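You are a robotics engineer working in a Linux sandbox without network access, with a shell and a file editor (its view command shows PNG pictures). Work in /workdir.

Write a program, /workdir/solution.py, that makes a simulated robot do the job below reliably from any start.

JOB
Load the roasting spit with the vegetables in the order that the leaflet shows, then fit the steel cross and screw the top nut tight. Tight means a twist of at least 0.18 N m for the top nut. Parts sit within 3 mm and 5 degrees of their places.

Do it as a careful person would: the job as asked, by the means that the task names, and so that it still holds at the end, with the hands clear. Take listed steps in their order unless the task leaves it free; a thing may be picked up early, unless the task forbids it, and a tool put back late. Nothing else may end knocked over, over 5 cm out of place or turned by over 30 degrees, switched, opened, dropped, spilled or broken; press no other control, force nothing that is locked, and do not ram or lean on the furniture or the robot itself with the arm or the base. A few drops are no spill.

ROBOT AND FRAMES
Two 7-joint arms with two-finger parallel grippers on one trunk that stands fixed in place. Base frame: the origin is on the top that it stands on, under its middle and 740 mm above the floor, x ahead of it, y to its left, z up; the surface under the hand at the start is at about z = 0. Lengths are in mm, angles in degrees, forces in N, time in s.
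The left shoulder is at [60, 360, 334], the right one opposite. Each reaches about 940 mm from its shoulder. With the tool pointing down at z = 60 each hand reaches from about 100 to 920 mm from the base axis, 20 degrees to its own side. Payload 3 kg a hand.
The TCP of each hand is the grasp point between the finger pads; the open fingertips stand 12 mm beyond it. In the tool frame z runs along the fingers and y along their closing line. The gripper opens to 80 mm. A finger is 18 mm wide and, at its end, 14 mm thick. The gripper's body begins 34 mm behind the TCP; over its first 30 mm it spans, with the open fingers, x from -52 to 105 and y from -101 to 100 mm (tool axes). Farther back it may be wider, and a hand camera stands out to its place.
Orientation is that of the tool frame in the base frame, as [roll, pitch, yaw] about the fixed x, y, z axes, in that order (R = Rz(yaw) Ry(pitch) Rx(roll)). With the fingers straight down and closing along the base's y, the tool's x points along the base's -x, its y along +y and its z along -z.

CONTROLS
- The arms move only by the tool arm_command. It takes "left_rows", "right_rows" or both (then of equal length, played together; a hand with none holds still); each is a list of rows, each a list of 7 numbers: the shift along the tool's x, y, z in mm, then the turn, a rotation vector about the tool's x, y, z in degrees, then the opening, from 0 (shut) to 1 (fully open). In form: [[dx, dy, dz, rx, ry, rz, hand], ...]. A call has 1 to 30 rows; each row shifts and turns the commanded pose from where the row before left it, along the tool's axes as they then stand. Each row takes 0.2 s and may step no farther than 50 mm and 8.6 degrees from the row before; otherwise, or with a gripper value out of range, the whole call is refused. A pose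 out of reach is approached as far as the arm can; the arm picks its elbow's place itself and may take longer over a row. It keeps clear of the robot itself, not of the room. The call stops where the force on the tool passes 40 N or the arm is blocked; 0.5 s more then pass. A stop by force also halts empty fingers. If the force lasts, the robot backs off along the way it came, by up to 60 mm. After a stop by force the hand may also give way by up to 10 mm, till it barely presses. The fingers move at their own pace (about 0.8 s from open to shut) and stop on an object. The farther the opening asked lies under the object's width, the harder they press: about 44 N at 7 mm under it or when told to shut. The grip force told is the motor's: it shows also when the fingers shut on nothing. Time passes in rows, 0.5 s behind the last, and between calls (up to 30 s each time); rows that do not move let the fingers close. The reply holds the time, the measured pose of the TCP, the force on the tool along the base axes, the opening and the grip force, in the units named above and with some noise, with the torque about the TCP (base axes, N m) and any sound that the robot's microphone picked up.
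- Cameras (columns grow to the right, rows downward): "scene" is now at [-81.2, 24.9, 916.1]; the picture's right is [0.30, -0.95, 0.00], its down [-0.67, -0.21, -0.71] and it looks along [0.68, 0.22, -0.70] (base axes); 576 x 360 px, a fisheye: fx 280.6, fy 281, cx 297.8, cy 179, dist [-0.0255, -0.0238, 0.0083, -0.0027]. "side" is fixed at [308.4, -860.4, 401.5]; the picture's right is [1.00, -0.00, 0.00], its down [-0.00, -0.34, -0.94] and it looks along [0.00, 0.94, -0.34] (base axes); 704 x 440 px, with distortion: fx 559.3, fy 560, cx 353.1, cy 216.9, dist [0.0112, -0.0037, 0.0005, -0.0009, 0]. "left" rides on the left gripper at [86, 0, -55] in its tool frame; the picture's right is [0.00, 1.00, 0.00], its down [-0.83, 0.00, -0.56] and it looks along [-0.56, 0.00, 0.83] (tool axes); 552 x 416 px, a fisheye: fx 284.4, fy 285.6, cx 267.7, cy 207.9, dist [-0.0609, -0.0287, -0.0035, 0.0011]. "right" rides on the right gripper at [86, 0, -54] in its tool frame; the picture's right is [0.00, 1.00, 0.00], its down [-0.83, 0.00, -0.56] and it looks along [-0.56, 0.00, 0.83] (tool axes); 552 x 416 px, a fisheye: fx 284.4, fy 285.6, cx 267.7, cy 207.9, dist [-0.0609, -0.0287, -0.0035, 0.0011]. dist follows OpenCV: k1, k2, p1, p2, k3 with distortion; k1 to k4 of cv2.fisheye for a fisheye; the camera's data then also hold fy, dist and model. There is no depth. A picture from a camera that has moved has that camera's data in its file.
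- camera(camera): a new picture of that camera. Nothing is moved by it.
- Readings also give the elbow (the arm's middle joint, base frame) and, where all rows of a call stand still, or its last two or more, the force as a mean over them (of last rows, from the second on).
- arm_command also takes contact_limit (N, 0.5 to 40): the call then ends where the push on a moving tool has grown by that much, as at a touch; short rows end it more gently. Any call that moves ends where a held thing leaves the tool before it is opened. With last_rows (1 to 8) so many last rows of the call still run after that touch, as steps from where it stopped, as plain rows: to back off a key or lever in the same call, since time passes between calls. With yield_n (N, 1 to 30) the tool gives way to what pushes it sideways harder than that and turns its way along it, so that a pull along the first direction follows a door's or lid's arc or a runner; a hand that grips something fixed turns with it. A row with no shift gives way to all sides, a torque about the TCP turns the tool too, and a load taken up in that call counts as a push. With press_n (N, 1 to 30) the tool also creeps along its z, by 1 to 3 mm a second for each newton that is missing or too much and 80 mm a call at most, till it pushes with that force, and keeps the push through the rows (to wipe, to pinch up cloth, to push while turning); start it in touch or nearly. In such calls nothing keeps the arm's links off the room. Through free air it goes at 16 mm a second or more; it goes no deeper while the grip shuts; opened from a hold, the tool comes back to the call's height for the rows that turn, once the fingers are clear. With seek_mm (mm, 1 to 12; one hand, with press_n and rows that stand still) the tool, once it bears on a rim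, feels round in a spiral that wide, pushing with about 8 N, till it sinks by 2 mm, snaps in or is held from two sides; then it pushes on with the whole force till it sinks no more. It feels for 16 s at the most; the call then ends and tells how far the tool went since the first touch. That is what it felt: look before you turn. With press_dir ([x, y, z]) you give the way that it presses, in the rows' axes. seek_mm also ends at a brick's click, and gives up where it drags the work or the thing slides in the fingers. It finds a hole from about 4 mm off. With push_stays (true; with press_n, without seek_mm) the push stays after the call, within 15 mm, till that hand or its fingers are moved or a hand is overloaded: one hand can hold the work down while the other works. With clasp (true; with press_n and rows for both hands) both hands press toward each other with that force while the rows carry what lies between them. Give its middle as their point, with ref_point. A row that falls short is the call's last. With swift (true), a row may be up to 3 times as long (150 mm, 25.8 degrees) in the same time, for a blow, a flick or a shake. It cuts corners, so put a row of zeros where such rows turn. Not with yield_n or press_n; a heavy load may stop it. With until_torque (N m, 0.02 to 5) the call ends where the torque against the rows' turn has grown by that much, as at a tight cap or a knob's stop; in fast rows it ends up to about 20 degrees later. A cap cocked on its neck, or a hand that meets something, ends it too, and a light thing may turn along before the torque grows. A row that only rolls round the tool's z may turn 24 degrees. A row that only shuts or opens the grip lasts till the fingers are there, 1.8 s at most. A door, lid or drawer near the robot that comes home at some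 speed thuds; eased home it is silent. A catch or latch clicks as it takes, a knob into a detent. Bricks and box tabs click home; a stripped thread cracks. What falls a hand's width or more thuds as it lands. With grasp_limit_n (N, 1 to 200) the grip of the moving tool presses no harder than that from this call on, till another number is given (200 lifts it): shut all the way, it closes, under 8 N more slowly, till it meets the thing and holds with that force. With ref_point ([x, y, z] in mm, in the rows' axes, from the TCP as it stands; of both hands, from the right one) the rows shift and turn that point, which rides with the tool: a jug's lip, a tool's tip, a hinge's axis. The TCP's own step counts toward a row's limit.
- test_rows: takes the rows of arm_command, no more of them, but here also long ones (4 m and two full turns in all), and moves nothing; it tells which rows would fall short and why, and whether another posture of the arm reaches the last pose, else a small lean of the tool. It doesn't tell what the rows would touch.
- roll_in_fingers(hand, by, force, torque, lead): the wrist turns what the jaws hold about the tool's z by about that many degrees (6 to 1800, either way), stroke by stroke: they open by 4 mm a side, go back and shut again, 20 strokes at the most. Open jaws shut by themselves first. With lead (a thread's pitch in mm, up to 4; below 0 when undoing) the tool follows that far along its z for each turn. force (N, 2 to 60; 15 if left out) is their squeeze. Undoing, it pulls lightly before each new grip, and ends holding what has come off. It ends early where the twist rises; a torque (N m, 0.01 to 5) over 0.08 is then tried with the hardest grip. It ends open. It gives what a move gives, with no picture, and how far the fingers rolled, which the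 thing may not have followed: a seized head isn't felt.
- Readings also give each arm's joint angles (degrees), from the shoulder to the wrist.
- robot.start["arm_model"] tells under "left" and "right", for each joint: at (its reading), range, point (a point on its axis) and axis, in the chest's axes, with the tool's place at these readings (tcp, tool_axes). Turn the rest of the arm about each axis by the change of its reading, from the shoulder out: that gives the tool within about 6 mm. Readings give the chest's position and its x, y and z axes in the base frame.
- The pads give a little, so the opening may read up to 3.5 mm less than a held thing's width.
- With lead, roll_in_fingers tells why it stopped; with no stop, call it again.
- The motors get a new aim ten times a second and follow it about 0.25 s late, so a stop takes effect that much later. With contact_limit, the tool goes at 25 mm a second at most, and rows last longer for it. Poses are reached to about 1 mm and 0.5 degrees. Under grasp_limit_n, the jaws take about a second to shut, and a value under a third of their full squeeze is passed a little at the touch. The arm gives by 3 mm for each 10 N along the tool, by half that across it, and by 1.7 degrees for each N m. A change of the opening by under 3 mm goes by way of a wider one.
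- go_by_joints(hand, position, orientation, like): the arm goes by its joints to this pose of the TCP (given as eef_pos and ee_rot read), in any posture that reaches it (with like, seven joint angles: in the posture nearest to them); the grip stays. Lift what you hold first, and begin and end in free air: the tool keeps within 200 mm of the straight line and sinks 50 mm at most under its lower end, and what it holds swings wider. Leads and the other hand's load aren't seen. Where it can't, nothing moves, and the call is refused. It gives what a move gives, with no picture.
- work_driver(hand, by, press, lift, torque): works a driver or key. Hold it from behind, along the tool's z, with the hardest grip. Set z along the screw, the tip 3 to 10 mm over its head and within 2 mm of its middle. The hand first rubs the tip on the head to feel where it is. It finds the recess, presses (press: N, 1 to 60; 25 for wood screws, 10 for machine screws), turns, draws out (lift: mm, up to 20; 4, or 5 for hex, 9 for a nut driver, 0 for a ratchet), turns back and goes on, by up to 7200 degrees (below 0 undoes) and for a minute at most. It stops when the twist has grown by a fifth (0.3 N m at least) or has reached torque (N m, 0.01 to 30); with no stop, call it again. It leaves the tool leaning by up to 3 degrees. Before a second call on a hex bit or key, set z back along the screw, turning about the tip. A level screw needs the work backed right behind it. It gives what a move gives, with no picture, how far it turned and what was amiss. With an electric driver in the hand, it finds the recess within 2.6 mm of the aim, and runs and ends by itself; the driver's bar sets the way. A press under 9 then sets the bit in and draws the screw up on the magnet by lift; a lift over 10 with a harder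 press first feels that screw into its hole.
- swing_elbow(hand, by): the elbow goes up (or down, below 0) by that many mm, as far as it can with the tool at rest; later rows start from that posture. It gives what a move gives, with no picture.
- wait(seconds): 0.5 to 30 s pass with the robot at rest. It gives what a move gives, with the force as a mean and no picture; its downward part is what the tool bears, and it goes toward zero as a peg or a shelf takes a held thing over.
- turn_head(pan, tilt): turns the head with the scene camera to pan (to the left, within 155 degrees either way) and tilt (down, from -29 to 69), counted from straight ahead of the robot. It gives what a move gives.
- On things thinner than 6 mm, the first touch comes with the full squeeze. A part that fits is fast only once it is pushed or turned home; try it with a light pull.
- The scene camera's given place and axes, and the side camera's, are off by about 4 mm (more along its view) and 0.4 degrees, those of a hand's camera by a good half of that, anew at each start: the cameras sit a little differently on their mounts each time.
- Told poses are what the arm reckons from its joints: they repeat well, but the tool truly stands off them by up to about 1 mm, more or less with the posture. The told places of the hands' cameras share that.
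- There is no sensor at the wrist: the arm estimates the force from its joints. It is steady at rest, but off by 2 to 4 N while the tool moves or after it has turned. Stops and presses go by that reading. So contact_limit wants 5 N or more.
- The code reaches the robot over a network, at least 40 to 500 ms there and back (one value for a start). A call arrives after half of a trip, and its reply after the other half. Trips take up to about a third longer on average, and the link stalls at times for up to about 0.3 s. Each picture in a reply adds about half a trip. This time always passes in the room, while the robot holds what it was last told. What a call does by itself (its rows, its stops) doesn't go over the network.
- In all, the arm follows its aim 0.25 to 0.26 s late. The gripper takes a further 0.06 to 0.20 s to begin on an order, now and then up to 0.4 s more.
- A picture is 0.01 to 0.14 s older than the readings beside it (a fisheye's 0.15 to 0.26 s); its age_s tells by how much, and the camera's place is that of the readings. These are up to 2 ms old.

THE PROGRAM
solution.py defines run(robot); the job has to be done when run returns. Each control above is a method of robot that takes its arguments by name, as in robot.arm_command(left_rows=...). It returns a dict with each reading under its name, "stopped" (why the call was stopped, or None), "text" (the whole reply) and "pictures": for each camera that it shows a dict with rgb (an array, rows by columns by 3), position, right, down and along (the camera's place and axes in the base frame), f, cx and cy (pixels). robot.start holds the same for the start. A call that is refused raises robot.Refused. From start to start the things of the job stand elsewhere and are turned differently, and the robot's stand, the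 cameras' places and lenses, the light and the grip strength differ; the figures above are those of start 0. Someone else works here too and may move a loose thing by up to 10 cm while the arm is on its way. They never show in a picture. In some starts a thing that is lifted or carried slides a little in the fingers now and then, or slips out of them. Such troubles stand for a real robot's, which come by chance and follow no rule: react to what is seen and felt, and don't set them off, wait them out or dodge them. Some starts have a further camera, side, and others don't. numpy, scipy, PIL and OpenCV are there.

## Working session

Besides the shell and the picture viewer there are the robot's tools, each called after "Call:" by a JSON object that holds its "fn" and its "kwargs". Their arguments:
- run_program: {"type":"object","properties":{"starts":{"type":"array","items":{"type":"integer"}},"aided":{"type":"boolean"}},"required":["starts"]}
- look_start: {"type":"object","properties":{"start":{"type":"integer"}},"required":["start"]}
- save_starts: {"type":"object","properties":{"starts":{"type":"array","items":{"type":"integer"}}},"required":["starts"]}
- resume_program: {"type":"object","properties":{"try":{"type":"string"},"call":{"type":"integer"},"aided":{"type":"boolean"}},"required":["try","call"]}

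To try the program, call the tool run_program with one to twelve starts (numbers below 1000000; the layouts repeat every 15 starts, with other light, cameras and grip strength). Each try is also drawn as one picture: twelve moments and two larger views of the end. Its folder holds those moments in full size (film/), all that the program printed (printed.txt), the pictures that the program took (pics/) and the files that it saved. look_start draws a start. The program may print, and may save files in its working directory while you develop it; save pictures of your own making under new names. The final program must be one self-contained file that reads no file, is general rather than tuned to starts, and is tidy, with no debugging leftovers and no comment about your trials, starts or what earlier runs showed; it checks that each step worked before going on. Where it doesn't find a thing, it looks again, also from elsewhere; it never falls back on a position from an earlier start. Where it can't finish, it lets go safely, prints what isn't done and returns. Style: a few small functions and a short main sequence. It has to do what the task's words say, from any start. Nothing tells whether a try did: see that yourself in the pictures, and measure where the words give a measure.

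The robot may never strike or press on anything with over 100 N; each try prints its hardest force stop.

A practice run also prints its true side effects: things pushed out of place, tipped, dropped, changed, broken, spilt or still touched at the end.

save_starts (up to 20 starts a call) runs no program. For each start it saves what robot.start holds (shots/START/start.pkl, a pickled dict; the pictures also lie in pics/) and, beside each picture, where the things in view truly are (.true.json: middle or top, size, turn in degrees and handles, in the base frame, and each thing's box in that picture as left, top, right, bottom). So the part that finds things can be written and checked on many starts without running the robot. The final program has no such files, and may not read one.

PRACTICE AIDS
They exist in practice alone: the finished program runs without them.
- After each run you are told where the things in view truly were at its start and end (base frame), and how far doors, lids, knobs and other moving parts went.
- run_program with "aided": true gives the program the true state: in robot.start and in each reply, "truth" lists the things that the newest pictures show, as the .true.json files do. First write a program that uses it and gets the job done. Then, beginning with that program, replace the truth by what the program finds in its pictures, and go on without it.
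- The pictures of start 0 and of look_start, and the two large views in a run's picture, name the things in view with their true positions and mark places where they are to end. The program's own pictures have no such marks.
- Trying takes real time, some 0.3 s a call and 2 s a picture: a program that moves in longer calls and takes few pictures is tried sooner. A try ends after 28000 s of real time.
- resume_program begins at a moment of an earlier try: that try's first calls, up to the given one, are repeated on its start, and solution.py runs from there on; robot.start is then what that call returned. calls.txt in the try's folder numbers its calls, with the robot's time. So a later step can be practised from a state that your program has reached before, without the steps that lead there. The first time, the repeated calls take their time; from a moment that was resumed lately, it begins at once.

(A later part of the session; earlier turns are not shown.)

```bash
cd /workdir && ls && cat mk.sh && wc -l src/*.py dev/log.py && cat src/a_vision.py
```

```text
__pycache__
dev
mk.sh
old
pics
runs
shots
solution.py
src
start0
v
#!/bin/sh
cd /workdir; cat src/a_vision.py src/b_hand.py src/c_table.py src/d_job.py $* dev/log.py > solution.py; python -m py_compile solution.py
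  298 src/a_vision.py
  216 src/b_hand.py
  130 src/c_table.py
  274 src/d_job.py
   33 dev/log.py
  951 total
"""Load the roasting spit as its leaflet shows, fit the steel cross and tighten the top nut.

A pose is [x, y, z, yaw, tilt, roll] in mm and degrees: of a thing's middle, or of a hand's TCP.
A hand with all angles at 0 points down, its camera looking along +x; a tilt below 0 brings the camera on top.
"""
import contextlib
import copy
import itertools
from dataclasses import dataclass, replace

import cv2
import numpy as np
from scipy.optimize import linear_sum_assignment
from scipy.spatial.transform import Rotation

X, Y, Z, YAW, TILT, ROLL = range(6)
SAFE = 225  # a TCP at this height clears everything on the table
PLAY = 18   # the fingers open this much wider than a thing


# ---------------------------------------------------------------- geometry and shapes

def pose(*values):
    return np.r_[values + (0.0,) * 6][:6]


def axes(p):
    return Rotation.from_euler('ZYX', p[..., 3:6] * [1, -1, 1], degrees=True).as_matrix()


def placed(points, p):
    """Points of a thing at one pose, or at each of several."""
    return np.asarray(points, float) @ np.swapaxes(axes(p), -1, -2) + p[..., None, :3]


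def pose_of(position, matrix):
    yaw, tilt, roll = np.arctan2(matrix[[1, 2, 2], [0, 0, 1]], [matrix[0, 0], np.hypot(*matrix[:2, 0]), matrix[2, 2]])
    return np.r_[position, np.degrees([yaw, tilt, roll])]


def joined(frame, p):
    """A pose given in a frame, as seen from outside that frame."""
    return pose_of(placed([p[:3]], frame)[0], axes(frame) @ axes(p))


def inverse(p):
    return pose_of(-p[:3] @ axes(p), axes(p).T)


def raised(p, by):
    return p + pose(0, 0, by)


def apart(p, q):
    """Level distance."""
    return np.linalg.norm(p[..., :2] - q[..., :2], axis=-1)


def lies(p):
    return axes(p)[2, 2] < 0.7


def polar(radius, angle):
    return radius * np.array([np.cos(np.radians(angle)), np.sin(np.radians(angle))])


def round_body(*profile, at=(0, 0)):
    """Points of a body of revolution whose profile is given as (radius, z) pairs."""
    return np.array([[*(at + polar(r, a)), z] for r, z in profile for a in range(0, 360, 6)])


def rod(radius, bottom, top, *ends, at=(0, 0)):
    return round_body(*[(radius, z) for z in np.linspace(bottom, top, 8)], *ends, at=at)


def block(length, width, height):
    """Points on the two level faces of a block."""
    steps = np.linspace(-0.5, 0.5, 31)
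    return np.array([[x * length, y * width, z * height] for z in (-0.5, 0.5) for x in steps for y in steps])


@dataclass(eq=False)
class Shape:
    name: str
    width: float        # where the fingers take it
    height: float
    colour: tuple       # lowest and highest hue, saturation and brightness
    pieces: list        # convex clouds of points whose outlines show as edges
    least: float        # the share of the outline that must show
    period: float = 0   # the turn after which it looks the same again; 0 if round
    pinch: float = 0    # how far above its middle the fingers take it

    @property
    def radius(self):
        return apart(np.concatenate(self.pieces), pose()).max()

    def with_ends(self):
        """The same shape, with more weight on the ends if it is a rod."""
        body = self.pieces[0]
        ends = [body[end * body[:, Z] > self.height / 2 - 26] for end in (1, -1) if self in RODS]
        return replace(self, pieces=self.pieces + ends)


def vegetable(name, width, flat, height, colour):
    profile = [(np.sqrt(width ** 2 - (width ** 2 - flat ** 2) * t * t) / 2, t * height / 2) for t in np.linspace(-1, 1, 13)]
    return Shape(name, width, height, colour, [round_body(*profile), round_body(profile[-1]), round_body((4.8, height / 2))], 0.55)


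DARK = (-90, 0, 0), (270, 1, 0.45)
BLACK = (-90, 0, 0), (270, 0.4, 0.45)
ANY = (-90, 0, 0), (270, 1, 9)
SOCKETS = [polar(58, a) for a in (45, 135, 225, 315)]   # far left, near left, near right, far right
PAN_FLOOR, SOCKET_TOP, SKEWER_TOP, POST_TOP = 12, 38.2, 162, 176
POST = rod(4, 40, POST_TOP - 3, (2.5, POST_TOP))
PAN = Shape('pan', 198, 0, DARK, [round_body((98.7, 27))] + [round_body((11.1, SOCKET_TOP), at=s) for s in SOCKETS], 0.25, 90)
LEAFLET = Shape('leaflet', 428, 0, ANY, [block(302, 428, 0)], 0.4)
BOARD = Shape('board', 222, 8, ((85, 0.25, 0.05), (145, 1, 9)), [block(296, 222, 8)], 0.35, 180)
RACK = Shape('rack', 60, 34, ((20, 0.45, 0.1), (40, 1, 9)), [block(219.5, 59.7, 34)], 0.5, 180)
SLEEVE = Shape('sleeve', 18, 135, DARK, [rod(9, -67.5, 67.5)], 0.55, pinch=55.5)
SKEWER = Shape('skewer', 6, 150, ANY, [rod(3, -71, 71, (1, -75), (1, 75))], 0.25, pinch=55)
POTATO = vegetable('potato', 40, 25.2, 38, ((36, 0.3, 0.1), (65, 1, 9)))
CARROT = vegetable('carrot', 31.6, 31.4, 28, ((5, 0.45, 0.1), (36, 1, 9)))
ONION = vegetable('onion', 40, 23.4, 34, ((-60, 0.18, 0.05), (3, 1, 9)))
CROSS = Shape('cross', 28, 19, ANY, [round_body((14, 9.5)), round_body((4.4, 9.5))]
              + [round_body((r, -2.5), at=s) for s in SOCKETS for r in (11, 3.6)]
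              + [placed(block(96, 12, 0), pose(0, 0, -3.5, a)) for a in (45, 135)], 0.42, 90, pinch=4.5)
NUT = Shape('nut', 33, 20, BLACK, [round_body((16.5, -4), (16.5, 10))], 0.7, pinch=3)
RODS, VEGETABLES = (SLEEVE, SKEWER), (POTATO, CARROT, ONION)


# ---------------------------------------------------------------- seeing

class Picture:
    """A white-balanced fisheye picture with the strength and direction of its edges."""

    def __init__(self, data):
        self.position = np.array(data['position'], float)
        self.axes = Rotation.from_matrix(np.transpose([data['right'], data['down'], data['along']])).as_matrix()
        self.focal, self.centre = np.array([data['f'], data['fy']]), np.array([data['cx'], data['cy']])
        self.lens = [*data['dist'][::-1], 1]
        rgb = cv2.GaussianBlur(np.float32(data['rgb']), (0, 0), 0.8)
        grey = rgb.min(axis=2)
        rgb /= np.median(rgb[grey >= np.percentile(grey, 85)], axis=0)
        self.hsv = cv2.cvtColor(rgb + 0.03, cv2.COLOR_RGB2HSV)
        self.hsv[..., 0] = (self.hsv[..., 0] + 90) % 360 - 90
        down, right = np.gradient(rgb, axis=(0, 1))
        self.edges = ((right + 1j * down) ** 2).sum(axis=2)
        self.noise = 10 * np.median(abs(self.edges))
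        self.grain = np.pad((self.edges / (abs(self.edges) + self.noise))[1:-1, 1:-1], 1)

    def moved(self, position, camera_axes):
        other = copy.copy(self)
        other.position, other.axes = position, camera_axes
        return other

    def corrected(self, error):
        """The same picture with its camera shifted and turned along its own axes."""
        return self.moved(self.position + self.axes @ error[:3], self.axes @ axes(error)) if error.any() else self

    def project(self, points):
        """Pixels of points, as complex numbers: column + 1j * row."""
        x, y, z = np.moveaxis(np.float32((points - self.position) @ self.axes), -1, 0)
        off_axis = np.hypot(x, y) + 1e-6
        angle = np.minimum(np.arctan2(off_axis, z), 1.3)
        scale = angle * np.polyval(self.lens, angle ** 2) / off_axis
        return x * scale * self.focal[0] + self.centre[0] + 1j * (y * scale * self.focal[1] + self.centre[1])

    def shows(self, points):
        """Whether the points lie in the part of a hand camera's picture that the fingers leave clear."""
        pixels = self.project(points)
        off_centre = (pixels - complex(*self.centre)) / self.focal[0]
        return np.all((pixels.imag > 0) & (off_centre.imag < 0.26) & (abs(off_centre) < 0.85))

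    def outline(self, shape, p):
        """Points along the outlines of a shape and a step further along each, in the shape's own axes."""
        points, further = [], []
        for piece in shape.pieces:
            pixels = self.project(placed(piece, p))
            hull = cv2.convexHull(np.float32(np.c_[pixels.real, pixels.imag]), returnPoints=False).ravel()
            hull = np.r_[hull, hull[0]]
            run = np.r_[0, np.cumsum(abs(np.diff(pixels[hull])))]
            stations = np.linspace(0, run[-1], int(4 * run[-1] ** 0.5) + 1, endpoint=False)
            for out, step in (points, 0), (further, 0.3):
                out.append(np.transpose([np.interp(stations + step, run, c) for c in piece[hull].T]))
        return np.concatenate(points), np.concatenate(further)

    def trace(self, outline, p):
        """Pixels and normals of an outline."""
        pixels, further = (self.project(placed(points, p)) for points in outline)
        return pixels, 1j * np.exp(1j * np.angle(further - pixels))

    def match(self, shape, poses, probes=120):
        """How well the edges follow the shape's outline at each pose: 1 fully, 0 by chance."""
        cells = np.rint((poses - np.median(poses, axis=0)) / [150, 150, 150, 30, 30, 30]) @ 40.0 ** np.arange(6)
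        scores = np.zeros(len(poses))
        for cell in np.unique(cells):
            alike = poses[cells == cell]
            outline = [points[::len(points) // probes + 1] for points in self.outline(shape, alike.mean(axis=0))]
            pixels, normals = self.trace(outline, alike)
            scores[cells == cell] = (lookup(self.grain, pixels) * normals.conj() ** 2).real.mean(axis=1)
        return scores

    def nearest_edges(self, pixels, normals, span):
        """The strongest edge within span pixels along each normal, and its weight."""
        steps = np.arange(-span, span + 0.05, 0.1)
        probes = pixels[:, None] + normals[:, None] * steps
        edges = cv2.remap(np.dstack([self.edges.real, self.edges.imag]), np.float32(probes.real), np.float32(probes.imag), cv2.INTER_CUBIC)
        strength = np.maximum((edges @ [1, 1j] * normals[:, None].conj() ** 2).real, 0)
        best, peak = steps[strength.argmax(axis=1)], strength.max(axis=1)
        return pixels + normals * best, peak / (peak + self.noise) * (abs(best) < span - 0.05)

    def coloured(self, shape, points):
        """The share of the shape's colour round each point."""
        return lookup(cv2.blur(cv2.inRange(self.hsv, *shape.colour) / 255, (7, 7)), self.project(points))

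    def filled(self, shape, p):
        """Whether the shape's colour fills most of its outline."""
        inner = np.multiply.outer([0.4, 0.6, 0.8], self.outline(shape, p)[0])
        return self.coloured(shape, placed(inner, p)).mean() > 0.5


def lookup(image, pixels):
    rows, columns = image.shape
    return image[np.clip(np.rint(pixels.imag), 0, rows - 1).astype(int), np.clip(np.rint(pixels.real), 0, columns - 1).astype(int)]


def around(p, *ranges):
    """A grid of poses round p; each range is (coordinate, reach, step)."""
    offsets = [np.zeros(1)] * 6
    for coordinate, reach, step in ranges:
        offsets[coordinate] = step * np.arange(-(reach // step), reach // step + 1)
    return p + np.stack(np.meshgrid(*offsets, indexing='ij'), axis=-1).reshape(-1, 6)


def alongside(p, *ranges):
    """Like around, but the shifts turn with the yaw of each pose."""
    poses = around(pose(0, 0, *p[2:]), *ranges)
    spots = complex(*p[:2]) + poses[:, :2] @ [1, 1j] * np.exp(1j * np.radians(poses[:, YAW]))
    return np.c_[spots.real, spots.imag, poses[:, 2:]]


def refine(pictures, shape, p, free, spans=(4, 2.5, 1.5)):
    """Fit the free coordinates of a pose to the edges; gives the pose and the share of the outline that fits.

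    Six more coordinates behind the pose stand for an error in the camera's mount."""
    select = np.eye(len(p))[list(free)]
    for span in spans:
        seen = []
        for picture in pictures:
            outline = picture.outline(shape, p)
            pixels, normals = picture.corrected(p[6:]).trace(outline, p)
            seen.append((picture, outline[0], normals, *picture.nearest_edges(pixels, normals, span)))
        weights = np.concatenate([s[-1] for s in seen])
        distances = np.concatenate([np.linalg.norm(placed(s[1], p) - s[0].position, axis=1) for s in seen])

        def misfit(change):
            trial = p + change @ select
            return np.concatenate([((picture.corrected(trial[6:]).project(placed(points, trial)) - edges) / normals).real
                                   for picture, points, normals, edges, _ in seen])

        change = robust_fit(misfit, weights, len(select))
        quality = np.mean(weights * (abs(misfit(change)) < np.maximum(1, 200 / distances)))
        p = p + change @ select
    return p, quality


def robust_fit(misfit, weights, size):
    """The small change that brings most of the misfits to zero."""
    start, change = misfit(np.zeros(size)), np.zeros(size)
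    slopes = np.transpose([(misfit(step) - start) / 0.1 for step in 0.1 * np.eye(size)])
    for scale in np.geomspace(3, 0.4, 12):
        trust = weights / (1 + ((start + slopes @ change) / scale) ** 2)
        change = -np.linalg.solve(slopes.T * trust @ slopes + 0.1 * np.eye(size), slopes.T * trust @ start)
    return change


def fits(pictures, shape, poses, free, most=1):
    """Refine those of the poses at which the shape shows best; gives pairs of pose and quality."""
    if len(poses) > 30000:
        poses = poses[np.argsort(sum(picture.match(shape, poses, 16) for picture in pictures))[-10000:]]
    if not len(poses):
        return []
    scores, found = np.mean([picture.match(shape, poses) for picture in pictures], axis=0), []
    while scores.max() > 0.15 and len(found) < most + 3:
        best = poses[scores.argmax()]
        found.append(refine(pictures, shape, best, free))
        scores[apart(poses, best) < 10 + shape.width / 2] = 0
    return found


def find(pictures, shape, *guesses, most=1):
    """The poses at which the shape shows well enough, the best first. A guess is some poses and their free coordinates."""
    found = []
    for p, quality in sorted((fit for guess in guesses for fit in fits(pictures, shape, *guess, most)), key=lambda fit: -fit[1]):
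        note('      fit', shape.name, len(pictures), p, round(quality, 2), pictures[0].filled(shape, p)) if quality > 0.3 else 0
        if quality > max(shape.least, 0.55 * lies(p)) and pictures[0].filled(shape, p) and all(apart(p, q) > 25 for q in found):
            found.append(p)
    return found[:most]
```

```bash
cd /workdir && cat src/b_hand.py
```

```text
# ---------------------------------------------------------------- moving

class Setback(Exception):
    """A step did not work."""


class Hand:
    """One arm. It keeps count of its commanded pose, since rows are steps from that pose."""

    DOWN = np.diag([-1.0, 1, -1])
    CAMERA = np.array([-85.7, 0, 55])

    def __init__(self, robot, side):
        self.robot, self.side, self.reply = robot, side, robot.start
        self.shoulder = np.add(robot.start['chest position'], robot.start['arm_model'][side]['point'][0])
        self.pose = self.measured()
        self.opening = self.reading('gripper_width')
        self.camera_error = pose()
        self.pan = None     # the pan's pose as this arm reckons it
        self.load = None    # the thing in the fingers, with its pose in the hand's frame

    def reading(self, name):
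        return self.reply[f'{self.side}_{name}']

    def measured(self):
        tool = Rotation.from_euler('xyz', self.reading('ee_rot'), degrees=True).as_matrix()
        return self.unwound(pose_of(self.reading('eef_pos'), tool @ self.DOWN))

    def bearing(self, p):
        return np.angle(complex(*(p[:2] - self.shoulder[:2])), deg=True)

    def unwound(self, p):
        """The same pose with its yaw nearest to the middle of the wrist's range."""
        middle = self.bearing(p) + 45
        return pose(*p[:3], middle + (p[YAW] - middle + 180) % 360 - 180, *p[4:])

    def reaches(self, p):
        """Whether the arm can come down on this pose with its elbow up, and that not far out to the left."""
        up, outward = axes(p)[:, 2], np.r_[polar(1, self.bearing(p)), 0]
        across = outward - up * (up @ outward)
        wrist = p[:3] + 207 * up - 88 * across / np.linalg.norm(across) - self.shoulder
        if np.hypot(*wrist[:2]) < 222 or np.linalg.norm(wrist) > 690 or not -85 < p[YAW] - self.bearing(p) < 165:
            return False
        lifted = complex(np.hypot(*wrist[:2]), wrist[Z] + max(self.safe_height() - p[Z], 0))
        elbow = 327 * np.cos(np.angle(lifted) + np.arccos(min((abs(lifted) ** 2 + 327 ** 2 - 393 ** 2) / (654 * abs(lifted)), 1)))
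        return self.shoulder[Y] + elbow * wrist[Y] / lifted.real < max(450, p[Y])

    def room(self, p, points, opening):
        """The distance of each point from the hand at this pose."""
        gap = opening / 2
        boxes = np.array([[(-9, gap, -12), (9, gap + 14, 34)], [(-11, gap, 10), (11, gap + 28, 34)],      # fingers
                          [(-20, 0, 34), (20, 101, 100)], [(-31, 0, 43), (31, 101, 100)],                 # body
                          [(-115, 0, 50), (52, 20, 95)], [(-50, 0, 100), (50, 50, 260)]])                 # camera, wrist
        local = placed(points, inverse(p))[:, None]
        local[..., Y] = abs(local[..., Y])
        return np.linalg.norm(local - np.clip(local, boxes[:, 0], boxes[:, 1]), axis=2).min(axis=1)

    def path(self, way, step, turn):
        """Poses from the present one through those of the way, on arcs round the shoulder."""
        path = [self.pose]
        for goal in way:
            start = path[-1]
            here, there = (complex(*(p[:2] - self.shoulder[:2])) for p in (start, goal))
            length = np.hypot(abs(np.log(there / here)) * max(abs(here), abs(there)), goal[Z] - start[Z])
            count = int(max(length / step, np.linalg.norm((goal - start)[3:]) / turn)) + 1
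            for share in np.arange(1, count + 1) / count:
                spot = complex(*self.shoulder[:2]) + here * (there / here) ** share
                path.append(np.r_[spot.real, spot.imag, (start + (goal - start) * share)[2:]])
        return path

    def rows(self, path):
        tools = axes(np.array(path)) @ self.DOWN
        rows = [[*(before.T @ shift[:3]), *Rotation.from_matrix(before.T @ after).as_rotvec(degrees=True), min(self.opening / 80, 1)]
                for shift, before, after in zip(np.diff(path, axis=0), tools, tools[1:])]
        return {f'{self.side}_rows': np.array(rows).tolist()}

    def can_go(self, *way):
        return 'fall short' not in self.robot.test_rows(**self.rows(self.path(way, 150, 45)))['text']

    def take_reply(self, reply):
        """Bring the counted pose toward the measured one; tells whether the call ran to its end."""
        self.reply = reply
        arrived = not reply['stopped'] and 'out of reach' not in reply['text']
        error = self.measured() - self.pose
        self.pose = self.pose + error * np.where(arrived & (abs(error) < [2, 2, 2, 1, 1, 1]), 0.2, 1)
        if self.load and not self.holds(self.load.shape):
            self.load = None
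            raise Setback('it slipped out of the fingers')
        return arrived

    def try_move(self, *way, step=45, **options):
        way += way[-1:]
        while way:
            path = self.path(way, step, 7.5)
            path, way = path[:31], path[31:]
            reply = self.robot.arm_command(**self.rows(path), **options)
            self.pose = path[-1]
            if not self.take_reply(reply):
                return False
        return True

    def move(self, *way, **options):
        if not self.try_move(*way, **options):
            raise Setback(f'the {self.side} arm stopped short')

    def feel_way(self, goal, slack):
        """Go gently toward the goal till something is in the way; tells whether the hand got within slack of it."""
        while True:
            start = self.pose
            if self.try_move(goal, step=4, contact_limit=9) or np.linalg.norm((goal - self.pose)[:3]) < slack:
                return True
            if np.linalg.norm((start - self.pose)[:3]) < 3:
                return False

    def press(self, force, **options):
        self.try_move(self.pose, press_n=force, press_dir=(-axes(self.pose)[2] @ self.DOWN).tolist(), **options)

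    def safe_height(self):
        return SAFE + (max(np.linalg.norm(self.load.points(), axis=1).max() - 30, 0) if self.load else 0)

    def route(self, goal):
        """Up, across and down."""
        return [raised(p, max(self.safe_height() - p[Z], 0)) for p in (self.pose, goal)] + [goal]

    def travel(self, goal):
        for stage in self.path(self.route(goal), 300, 360):
            if abs(stage - self.pose).max() > 1:
                self.move(stage)
                self.right_elbow()

    def right_elbow(self):
        """Undo the sideways drift of the elbow that rows bring about."""
        angles = self.reading('joint angles')
        if abs(angles[2]) > 12 and self.pose[Z] > self.safe_height() - 5:
            like = [(angles[0] + angles[2] + 180) % 360 - 180, angles[1] * np.cos(np.radians(angles[2])), 0, *angles[3:]]
            with contextlib.suppress(self.robot.Refused):
                self.take_reply(self.robot.go_by_joints(
                    hand=self.side, position=self.reading('eef_pos'), orientation=self.reading('ee_rot'), like=like))

    def rise(self):
        self.travel(self.route(self.pose)[0])

    def park(self):
        self.travel(pose(self.shoulder[X] + 340, self.shoulder[Y], 750, 0, 20))

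    def grip(self, opening):
        self.opening = opening
        self.take_reply(self.robot.arm_command(**self.rows([self.pose] * 2)))

    def holds(self, shape):
        return 0.85 * shape.width - 2 < self.reading('gripper_width') < shape.width + 3

    def take(self, thing, grasp):
        self.move(hover(grasp), hover(grasp, 40))
        if not self.feel_way(grasp, 7):
            raise Setback('something is in the way of the fingers')
        self.grip(0)
        if not self.holds(thing.shape):
            raise Setback('the fingers missed it')
        self.load = Thing(thing.shape, squared(joined(inverse(self.measured()), thing.pose), thing.shape))
        note('load', self.load.pose)
        if thing.shape in RODS and not lies(thing.pose):    # plumb, it comes off the rack without binding
            foot = joined(thing.pose, pose(0, 0, -thing.shape.height / 2))
            self.move(self.unwound(joined(pose(*foot[:4]), joined(inverse(foot), grasp))))

    def let_go(self):
        self.load = None
        if not self.opening:
            self.grip(self.reading('gripper_width') + PLAY)
        self.move(hover(self.pose), step=25)
        self.rise()

    def load_has_slid(self, picture):
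        """Compare the held thing with where it was in the fingers, and take note of a change."""
        to_hand = inverse(self.measured())
        seen = held_pose(picture.moved(placed([picture.position], to_hand)[0], axes(to_hand) @ picture.axes), self.load)
        slid, self.load.pose = seen is not self.load.pose, seen
        return slid

    def look(self):
        picture = Picture(self.robot.camera(camera=self.side)['pictures'][self.side])
        return picture.moved(placed([self.CAMERA], self.measured())[0], picture.axes).corrected(self.camera_error)

    def view(self, spot, yaw, tilt, aside=0, above=0):
        """The pose from which the camera has a spot of the table in the clear part of its picture."""
        p = pose(0, 0, self.safe_height() + above, yaw, tilt)
        camera = placed([self.CAMERA], p)[0]
        p[:2] = spot[:2] - camera[:2] - polar(camera[Z] * np.tan(np.radians(tilt + 21)), yaw) + polar(aside, yaw + 90)
        return self.unwound(p)


def hover(p, by=60):
    return p + pose(*axes(p)[:, 2] * by)


def hold(shape, tilt):
    """The pose of a thing in the frame of a hand that is tilted against it by this much."""
    return inverse(joined(pose(0, 0, shape.pinch, 0, tilt), pose(0, 0, 5)))


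def squared(p, shape):
    """The pose of a thing in the hand once the fingers have centred it."""
    up = axes(p)[:, 2]
    tilted = pose(p[X], 0, p[Z], 0, np.degrees(np.arctan2(-up[X], up[Z])))
    return joined(tilted, pose(0, 0, 0, (joined(inverse(tilted), p)[YAW] + 45) % 90 - 45 if shape.period else 0))


def held_pose(picture, load):
    """The pose of a held thing in a picture in the hand's frame: its old one, unless another fits clearly better."""
    shape, slides = load.shape.with_ends(), around(pose(), (X, 10, 1), (Z, 14, 1), (TILT, 30, 1.5))
    poses = np.c_[placed([load.pose[:3]], slides)[:, 0], (load.pose + slides)[:, 3:]]
    for seen, quality in fits([picture], shape, poses, (X, Y, Z, TILT, ROLL))[:1]:
        note('held', shape.name, load.pose, seen, quality)
    return load.pose
```

```bash
cd /workdir && cat src/c_table.py dev/log.py
```

```text
# ---------------------------------------------------------------- what is on the table

STOCK = {LEAFLET: 1, BOARD: 1, RACK: 1, SLEEVE: 1, SKEWER: 4, POTATO: 4, CARROT: 4, ONION: 4, CROSS: 1, NUT: 1}
RACK_SLOTS = {SLEEVE: ([82], 34), SKEWER: ([-85, -45, -5, 35], 6)}     # places along the rack, height of the foot


@dataclass(eq=False)
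class Thing:
    shape: Shape
    pose: np.ndarray
    lost: bool = False  # not seen at that pose any more

    def points(self):
        return placed(np.concatenate(self.shape.pieces)[1::4], self.pose)


class Table:
    """The pan, the parts fitted to it (in the pan's frame) and the loose things, as last seen."""

    def __init__(self, shoulders):
        self.pan, self.fitted = None, []
        self.loose = [Thing(shape, pose(0, 0, -999), lost=True) for shape, count in STOCK.items() for _ in range(count)]
        self.trunk = [rod(45, 0, 400)] + [rod(85, 0, 400, at=shoulder[:2]) for shoulder in shoulders]
        self.failed = []    # hand poses that did not work for the present part

    def all(self, *shapes, lost=(False, True)):
        return [thing for thing in self.loose if thing.shape in shapes and thing.lost in lost]

    def known(self, shape):
        return self.all(shape, lost=[False])

    def missing(self, shape):
        return self.all(shape, lost=[True])

    def spit(self):
        """The shape of the pan with what shows of its load from above."""
        tops = {tuple(socket): [ring] for socket, ring in zip(SOCKETS, PAN.pieces[1:])}
        for part in self.fitted:
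            if part.shape in VEGETABLES:
                tops[tuple(part.pose[:2])] = [placed(piece, part.pose) for piece in part.shape.pieces[:2]]
        return replace(PAN, pieces=sum(tops.values(), PAN.pieces[:1] + [POST] * (not self.fitted)))

    def level(self, points):
        """The height of the surface under each point."""
        level = np.where(apart(points, self.pan) < PAN.width / 2, PAN_FLOOR, 0.0)
        for thing in self.all(BOARD, RACK):
            inside = abs(placed(points[:, :3], inverse(thing.pose))) < thing.shape.pieces[0].max(axis=0)
            level[inside[:, X] & inside[:, Y]] = thing.shape.height
        return level

    def standing(self, shape, centre, reach):
        """The poses round the centre in which a thing may stand, and the coordinates that one picture tells."""
        step = reach / (45 if shape in (BOARD, RACK) else 75)
        poses = around(pose(*centre[:2]), (X, reach, step), (Y, reach, step), (YAW, shape.period / 2, 4))
        poses[:, Z] = self.level(poses) + shape.height / 2 if shape not in (BOARD, RACK) else shape.height / 2
        return poses, (X, Y, YAW, TILT, ROLL) if shape is CROSS else (X, Y, YAW)

    def racked(self, shape, centre, reach):
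        slots, foot = RACK_SLOTS[shape]
        feet = [joined(rack.pose, pose(x, 0, foot - RACK.height / 2)) for rack in self.all(RACK) for x in np.outer(slots, (1, -1)).flat]
        poses = np.reshape([around(p, (Y, 2, 1), (X, 2, 1), (TILT, 2, 1), (ROLL, 2, 1)) for p in feet if apart(p, centre) < reach + 100], (-1, 6))
        return np.c_[placed([[0, 0, shape.height / 2]], poses)[:, 0], poses[:, 3:]] if len(poses) else poses, (TILT, ROLL)

    def lying(self, shape, centre, reach):
        across, along, turn = (2, 16, 2.5) if shape in RODS else (3, 3, 15)
        poses = alongside(pose(*centre[:2], 0, 0, 0, 90), (X, reach, across), (Y, reach, along), (YAW, 90, turn))
        poses[:, Z] = self.level(poses) + shape.width / 2
        return poses, (X, Y, YAW)

    def update(self, picture, centre, reach, first=False):
        """Find anew the things round the centre, and those that are missing."""
        astray = [thing.shape for thing in self.loose if thing.lost and not first or lies(thing.pose)]
        for thing in self.loose:
            thing.lost |= apart(thing.pose, centre) + thing.shape.radius < reach and picture.shows(thing.points())
        for shape in filter(self.missing, STOCK):
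            rests = [self.racked if shape in RODS else self.standing] * (shape is not LEAFLET)
            if shape in astray:
                rests += [self.lying] * (shape in RODS + VEGETABLES) + [self.standing] * (shape is SLEEVE)
            guesses = [self.likely(picture, shape, *rest(shape, centre, reach)) for rest in rests]
            found = find([picture], shape, *guesses, most=len(self.missing(shape)))
            missing = self.missing(shape)
            for p, thing in zip(*linear_sum_assignment(np.reshape([apart(p, t.pose) ** 0.5 for p in found for t in missing], (-1, len(missing))))):
                missing[thing].pose, missing[thing].lost = found[p], False

    def likely(self, picture, shape, poses, free):
        """Leave out the poses that are taken or that do not show the shape's colour."""
        taken = [thing.pose for thing in self.known(shape)] + [joined(self.pan, pose(*at)) for at in SOCKETS + [(0, 0)]]
        poses = poses[picture.coloured(shape, poses[:, :3]) > 0.3]
        return poses[np.min([apart(poses, p) for p in taken], axis=0) > 25], free

    def obstacles(self, but=None):
        """Clouds of points to keep clear of. The last is a wall, as near to the left of the board as it may be."""
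        spit = PAN.pieces + [POST] + [part.points() for part in self.fitted]
        pegs = [placed(rod(4, 17, 49, at=(x, 0))[::10], rack.pose) for rack in self.all(RACK) for x in (-82, 82)]
        left = max([self.pan[Y] + 480] + [t.points()[:, Y].max() + (95 if t.shape is BOARD else 40) for t in self.loose])
        wall = np.array([[x, left, z] for x in range(0, 700, 30) for z in range(0, 600, 30)])
        return [placed(points, self.pan) for points in spit] + [t.points() for t in self.loose if t is not but] + pegs + self.trunk + [wall]

    def has_room(self, hand, p):
        return hand.room(p, np.concatenate(self.obstacles()), 80).min() > 3

    def hand_poses(self, hand, thing, held):
        """The poses at which a hand has room to hold a thing in this way, the best first."""
        clouds, options = self.obstacles(but=thing), []
        points, starts = np.concatenate(clouds), np.cumsum([0] + [len(cloud) for cloud in clouds[:-1]])
        for spin, flip in itertools.product(range(0, 360, thing.shape.period or 15), (0, 180)):
            p = hand.unwound(joined(joined(thing.pose, pose(0, 0, 0, spin, 0, flip)), inverse(held)))
            if abs(p[ROLL]) < 12 and (-53 < p[TILT] < 29 or p[Z] > 100 and -70 < p[TILT] < 55) and hand.reaches(p):
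                floor = self.level(p[None])[0]
                p[Z] = max(p[Z], floor + abs(polar(1, p[TILT])) @ [12, 9] - 3)     # the fingertips may just touch down
                room = np.minimum(*(hand.room(q, points, thing.shape.width + PLAY) for q in (p, hover(p))))
                room[points[:, Z] < floor + 1] = np.inf
                crowding = np.exp(-np.minimum.reduceat(room, starts) / 8).sum() + sum(np.linalg.norm(p - q) < 40 for q in self.failed)
                if room.min() > 3:
                    options.append((crowding + abs(p[YAW] - hand.bearing(p) - 20) / 400, p))
        return [p for _, p in sorted(options, key=lambda option: option[0])]

    def free_spots(self, thing, hands):
        """Poses like that of the thing on level spots with room for it, handy for the hands, the nearest first."""
        spots = around(pose(*self.pan[:2], 0, *thing.pose[3:]), (X, 200, 20), (Y, 600, 20))
        for hand in hands:
            spots = spots[(spots[:, X] > 180) & (apart(spots, hand.shoulder) > 240) & (apart(spots, hand.shoulder) < 720)]
        points, body = np.concatenate(self.obstacles()), thing.points() - thing.pose[:3]
        radius = apart(body, pose()).max() + 15
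        for spot in sorted(spots, key=lambda p: apart(p, thing.pose)):
            levels = self.level(round_body((radius, 0), at=spot[:2]))
            if np.ptp(levels) == 0 and levels[0] <= BOARD.height and apart(points[points[:, Z] > levels[0] + 1], spot).min() > radius:
                yield raised(spot, levels[0] - body[:, Z].min())


# ---- development log
import pickle as _pk, time as _tm
np.set_printoptions(precision=1, suppress=True, linewidth=200)
_out=[]
_print=print
def note(*a):
    if not _out: _out.append(open('log.txt','w'))
    _print(*a,file=_out[0],flush=True)
def print(*a): _print(*a); note('PRINT',*a)
class _Robot:
    def __init__(s,r): s.r=r; s.start=r.start; s.Refused=r.Refused; s.n=0; s.log=[]; s.t=_tm.time(); s.truth={}
    def __getattr__(s,name):
        def call(**kw):
            r=getattr(s.r,name)(**kw); s.n+=1
            s.log.append((s.n,name,kw,{k:v for k,v in r.items() if k!='pictures'}))
            h=kw.get('hand') or ('left' if 'left_rows' in kw else 'right')
            ex=[l for l in r['text'].split('\n') if not any(w in l.split(':')[0] for w in('clock','eef_pos','ee_rot','_force','mean force','_moment','_width','joint angles','_elbow','chest','head pan','allow a turn'))]
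            o={k:v for k,v in kw.items() if 'rows' not in k}
            if h+'_eef_pos' in r: note('   #%d %.0fs/%.0f %s %s'%(s.n,r['clock'],_tm.time()-s.t,name[:4],h[0]),o or '',r[h+'_eef_pos'],r[h+'_ee_rot'],'F',r[h+'_force'],'Mz',r[h+'_moment'][2],'w',r[h+'_gripper_width'],r[h+'_grasp_force'],'q',[round(q) for q in r[h+'_joint angles']],*ex)
            else: note('   #%d %s'%(s.n,name),o or h,*(ex if name!='camera' else []))
            return r
        return call
_look=Hand.look
def _logged_look(self):
    p=_look(self); self.robot.log.append((self.robot.n,'look',self.side,dict(position=p.position,axes=p.axes,hand=self.measured(),error=self.camera_error,width=self.reading('gripper_width')))); return p
Hand.look=_logged_look
_run=run
def run(robot):
    r=_Robot(robot)
    try: _run(r)
    finally: _pk.dump(r.log,open('log.pkl','wb'))
```

```bash
cd /workdir && cat src/d_job.py
```

```text
# ---------------------------------------------------------------- the job

def leaflet():
    """The parts in the leaflet's order, each at its place in the pan's frame."""
    def part(shape, at, foot):
        return Thing(shape, pose(*at, foot + shape.height / 2))

    parts = [part(SLEEVE, (0, 0), PAN_FLOOR)] + [part(SKEWER, socket, PAN_FLOOR) for socket in SOCKETS]
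    for layer in range(3):
        for socket, stack in zip(SOCKETS, [(ONION, CARROT, POTATO), (POTATO, CARROT, ONION)] * 2):
            parts.append(part(stack[layer], socket, SOCKET_TOP + sum(shape.height for shape in stack[:layer])))
    sleeve_top = PAN_FLOOR + SLEEVE.height
    return parts + [part(CROSS, (0, 0), sleeve_top), part(NUT, (0, 0), sleeve_top + CROSS.height)]


class Cook:
    """The right hand fits every part, pointing down. A part that it cannot take so is first set down elsewhere."""

    TILTS = (0, -12, -24, -32, -40, -46)

    def __init__(self, robot):
        self.robot = robot
        self.left, self.right = self.hands = Hand(robot, 'left'), Hand(robot, 'right')
        self.table = Table([hand.shoulder for hand in self.hands])
        self.hand = self.right

    def use(self, hand):
        if hand is not self.hand:
            self.hand.park()
        self.hand = hand
        return hand

    def look_round(self):
        for hand in self.hands:
            hand.park()
        self.spot_pan()
        self.measure_pan(self.use(self.left), calibrate=True)
        self.survey(self.left, 300)
        self.measure_pan(self.use(self.right), calibrate=True)
        self.survey(self.right, -240)

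    def spot_pan(self):
        anywhere = around(pose(300, 100), (X, 210, 5), (Y, 500, 5), (YAW, 45, 5))
        for pan, tilt in (10, 66), (40, 58), (-20, 58):
            self.robot.turn_head(pan=pan, tilt=tilt)
            self.robot.wait(seconds=0.5)
            picture = Picture(self.robot.camera(camera='scene')['pictures']['scene'])
            for self.table.pan in find([picture], replace(PAN, least=0.6), anywhere):
                return
        raise Setback('the pan is not to be seen')

    def measure_pan(self, hand, calibrate=False):
        """Fit the pan to pictures from several sides and, to calibrate, the mount of the hand's camera too."""
        table = self.table
        skewers = [part.points() for part in table.fitted if part.shape is SKEWER]
        spit = replace(PAN, pieces=PAN.pieces + (skewers or [POST]))
        for _ in range(3):
            pictures = [hand.look_from(hand.view(table.pan, hand.bearing(table.pan) + yaw, t, aside, above) for t in (tilt, -35, 20))
                        for yaw, tilt, aside, above in ((0, -15, 0, 150), (-65, 0, 50, 0), (60, 0, -50, 0), (140, 0, 0, 0))]
            pictures = [picture for picture in pictures if picture]
            for pan in find(pictures[:1], spit, around(table.pan, (X, 120, 4), (Y, 120, 4), (YAW, 45, 4))):
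                if calibrate:
                    fit, quality = refine(pictures, spit, np.r_[pan, pose()], (X, Y, YAW, *range(6, 12)), (9, 6, 4, 2.5, 1.5, 1.5))
                else:
                    fit, quality = refine(pictures, PAN, refine(pictures, spit, pan, (X, Y, YAW))[0], (X, Y))
                note('pan', fit, quality)
                if quality > (0.65 if calibrate else PAN.least):
                    table.pan, hand.camera_error = fit[:6], fit[6:] if calibrate else hand.camera_error
                    return
        raise Setback('the pan cannot be measured')

    def survey(self, hand, across):
        """Look down on the table beside the pan."""
        centre = self.table.pan + pose(20, across)
        picture = hand.look_from(hand.view(centre, yaw, tilt, above=110) for yaw in (0, hand.bearing(centre)) for tilt in (-20, 0, -35))
        if picture:
            self.table.update(picture, centre, 260)

    def search(self, shape):
        for hand, across in (self.right, -240), (self.right, 0), (self.left, 300), (self.left, 100), (self.right, -420):
            if not self.table.all(shape):
                self.survey(self.use(hand), across)

    def plan_grasp(self, shape):
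        """The hand, the thing of this kind and the hand's pose that make the easiest grasp."""
        self.search(shape)
        things = sorted(self.table.all(shape), key=lambda thing: apart(thing.pose, self.right.shoulder))
        for tilt, hand, thing in itertools.product(self.TILTS, (self.right, self.left), things):
            if tilt and apart(thing.pose, hand.shoulder) > 400:
                continue
            for grasp in self.table.hand_poses(hand, thing, [hold(shape, tilt)])[:3]:
                if self.use(hand).can_go(*hand.route(hover(grasp)), grasp):
                    return hand, thing, grasp
        raise Setback(f'no {shape.name} is {"within reach" if things else "to be seen"}')

    def pick(self, shape):
        hand, thing, grasp = self.plan_grasp(shape)
        note('PICK', shape.name, hand.side, thing.pose, grasp)
        hand.opening = shape.width + PLAY
        views = [hand.view(thing.pose, grasp[YAW] - turn, grasp[TILT], aside) for turn, aside in ((20, 80), (-20, -80), (50, 0), (-50, 0), (0, 0))]
        from_aside = hand.look_from([view for view in views if self.table.has_room(hand, view)] + [hand.route(hover(grasp))[1]])
        hand.lift_elbow()
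        self.table.update(from_aside, thing.pose, 130)
        same = [other for other in self.table.all(shape) if apart(other.pose, thing.pose) < 12]
        grasps = self.table.hand_poses(hand, same[0], [hold(shape, joined(inverse(thing.pose), grasp)[TILT])]) if same else []
        grasps = [p for p in grasps if abs(p[YAW] - grasp[YAW]) < 10]
        if not grasps:
            raise Setback(f'things have moved round the {shape.name}')
        thing, grasp = same[0], grasps[0]
        hand.travel(hover(grasp))
        offset = joined(inverse(thing.pose), grasp)
        thing.pose = pinpoint([hand.look(), from_aside], thing)
        note('pinpoint', thing.pose)
        grasp = hand.unwound(joined(thing.pose, offset))
        hand.move(hover(grasp), (hover(grasp) * 2 + grasp) / 3)
        if not hand.feel_way(grasp):
            raise Setback(f'something is in the way of the {shape.name}')
        hand.grip(0)
        if not hand.holds(shape):
            raise Setback(f'the fingers missed the {shape.name}')
        hand.load = Thing(shape, squared(joined(inverse(hand.measured()), thing.pose), shape))
        note('load', hand.load.pose)
        self.table.loose.remove(thing)
        foot = joined(thing.pose, pose(0, 0, -shape.height / 2))
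        hand.move(hand.unwound(joined(raised(pose(*foot[:4]), shape.height / 2), offset)))

    def set_down(self, hand):
        shape = hand.load.shape
        hand.rise()
        for spot in self.table.free_spots(shape, hand.pose)[:60]:
            thing = Thing(shape, spot)
            goals = self.table.hand_poses(hand, thing, [hand.load.pose])
            if goals and self.table.hand_poses(self.right, thing, [hold(shape, 0)]) and hand.can_go(*hand.route(goals[0])):
                note('SET DOWN', spot, goals[0])
                hand.travel(raised(goals[0], 15))
                if self.load_has_slid(hand, hand.look()):
                    return
                hand.try_move(raised(goals[0], 0.5), step=3, contact_limit=8)
                self.let_go(hand)
                self.table.loose.append(thing)
                return
        raise Setback(f'there is no room to set the {shape.name} down')

    def let_go(self, hand):
        hand.grip(hand.load.shape.width + PLAY)
        hand.load = None
        hand.move(hover(hand.pose), hand.route(hover(hand.pose))[1], step=25)

    def load_has_slid(self, hand, picture):
        """Compare the held thing with where it was in the fingers, and take note of a change."""
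        shape, was = hand.load.shape, hand.load.pose
        if not hand.holds(shape):
            raise Setback(f'the {shape.name} slipped out of the fingers')
        to_hand = inverse(hand.measured())
        picture = picture.moved(placed([picture.position], to_hand)[0], axes(to_hand) @ picture.axes)
        note('held', shape.name, was, *refine([picture], shape, was, (X, Y, Z, TILT, ROLL)))
        return False

    def insert(self, part):
        """Put the held part in its place; False if it must be aimed anew."""
        hand, shape = self.right, part.shape
        seat = joined(self.table.pan, part.pose)
        spike = POST_TOP if shape in (SLEEVE, CROSS, NUT) else SKEWER_TOP
        stroke = (SOCKET_TOP if shape is SKEWER else spike) - (seat[Z] - shape.height / 2)
        short = max(spike - 29 - (seat[Z] - hand.load.pose[Z]), 7 if shape is NUT else 0.5)    # keeps the palm off the spike
        goals = self.table.hand_poses(hand, Thing(shape, raised(seat, short)), [hand.load.pose])
        goal = next((p for p in goals[:6] if hand.can_go(*hand.route(p))), None)
        if goal is None:
            raise Setback(f'the place of the {shape.name} is out of reach')
        note('INSERT', shape.name, seat, goal)
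        above = raised(goal, stroke - short + 8)
        hand.travel(raised(above, 15))
        picture = hand.look()
        if self.load_has_slid(hand, picture) or self.pan_has_moved(picture):
            return False
        hand.move(above)
        lower(hand, goal)
        if shape is NUT:
            tighten(hand)
        self.let_go(hand)
        return True

    def pan_has_moved(self, picture):
        seen, quality = refine([picture], PAN, self.table.pan, (X, Y))
        note('pan check', seen - self.table.pan, quality)
        moved = quality < PAN.least or apart(seen, self.table.pan) > 1.2
        if moved:
            self.measure_pan(self.right)
        return moved

    def is_seated(self, part):
        hand = self.use(self.right)
        for turn in 0, 90, -90:
            seat = joined(self.table.pan, part.pose)
            picture = hand.look_from([hand.view(seat, hand.pose[YAW] + turn, 0)])
            if picture:
                seen, quality = refine([picture], part.shape, seat, (X, Y, YAW), (6, 4, 2.5, 1.5))
                note('seated', seen - seat, quality, picture.filled(part.shape, seen))
                if quality > 0.3 and picture.filled(part.shape, seen):
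                    return True
        return False

    def back_off(self):
        hand = self.hand
        if hand.load and not hand.holds(hand.load.shape):
            hand.load = None
        if not hand.load and not hand.opening:
            hand.grip(hand.reading('gripper_width') + PLAY)
        hand.rise()

    def fit(self, part):
        for _ in range(12):
            try:
                if not self.hand.load:
                    self.pick(part.shape)
                elif self.hand is self.left or abs(self.hand.load.pose[TILT]) > 8:
                    self.set_down(self.hand)
                elif self.insert(part) and self.is_seated(part):
                    self.table.fitted.append(part)
                    return
            except Setback as setback:
                print(f'{part.shape.name}: {setback}')
                self.back_off()
        raise Setback(f'the {part.shape.name} could not be fitted')


def pinpoint(pictures, thing):
    """The exact pose of a thing in two close pictures."""
    if thing.shape in RACK_SLOTS:
        found = find(pictures, thing.shape, around(thing.pose, (X, 4, 1), (Y, 4, 1), (TILT, 3, 0.7), (ROLL, 3, 0.7)), (X, Y, TILT, ROLL))
    else:
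        found = find(pictures, thing.shape, around(thing.pose, (X, 5, 1), (Y, 5, 1), (Z, 8, 2)), (X, Y, Z, YAW))
    if not found:
        raise Setback(f'the {thing.shape.name} is no longer where it was')
    return found[0]


def squared(p, shape):
    """The pose of a thing in the hand once the fingers have centred it."""
    up = axes(p)[:, 2]
    return joined(pose(p[X], 0, p[Z], 0, np.degrees(np.arctan2(-up[X], up[Z]))), pose(0, 0, 0, (p[YAW] + 45) % 90 - 45 if shape.period else 0))


def lower(hand, goal, slack=3):
    """Lower the held part to the goal, feeling for the hole where it bears on a rim."""
    for _ in range(3):
        if hand.pose[Z] < goal[Z] + slack or hand.try_move(goal, step=4, contact_limit=9) or hand.pose[Z] < goal[Z] + slack:
            return
        hand.try_move(hand.pose, press_n=8, seek_mm=4)
        goal = pose(*hand.pose[:2], *goal[2:])
    raise Setback(f'the {hand.load.shape.name} does not go home')


def tighten(hand):
    hand.try_move(hand.pose, press_n=6)
    for _ in range(5):
        hand.take_reply(hand.robot.roll_in_fingers(hand=hand.side, by=1080, force=20, torque=0.3, lead=1.25))
        if 'rose to the torque' in hand.reply['text']:
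            return
    raise Setback('the nut does not get tight')


def run(robot):
    cook, parts = Cook(robot), leaflet()
    try:
        cook.look_round()
        for part in parts:
            cook.fit(part)
        print('Done: the spit is loaded and its nut is tight.')
    except (Setback, robot.Refused) as trouble:
        print(f'Stopped: {trouble}. Not fitted:', ', '.join(part.shape.name for part in parts[len(cook.table.fitted):]))
    cook.hand.park()
```

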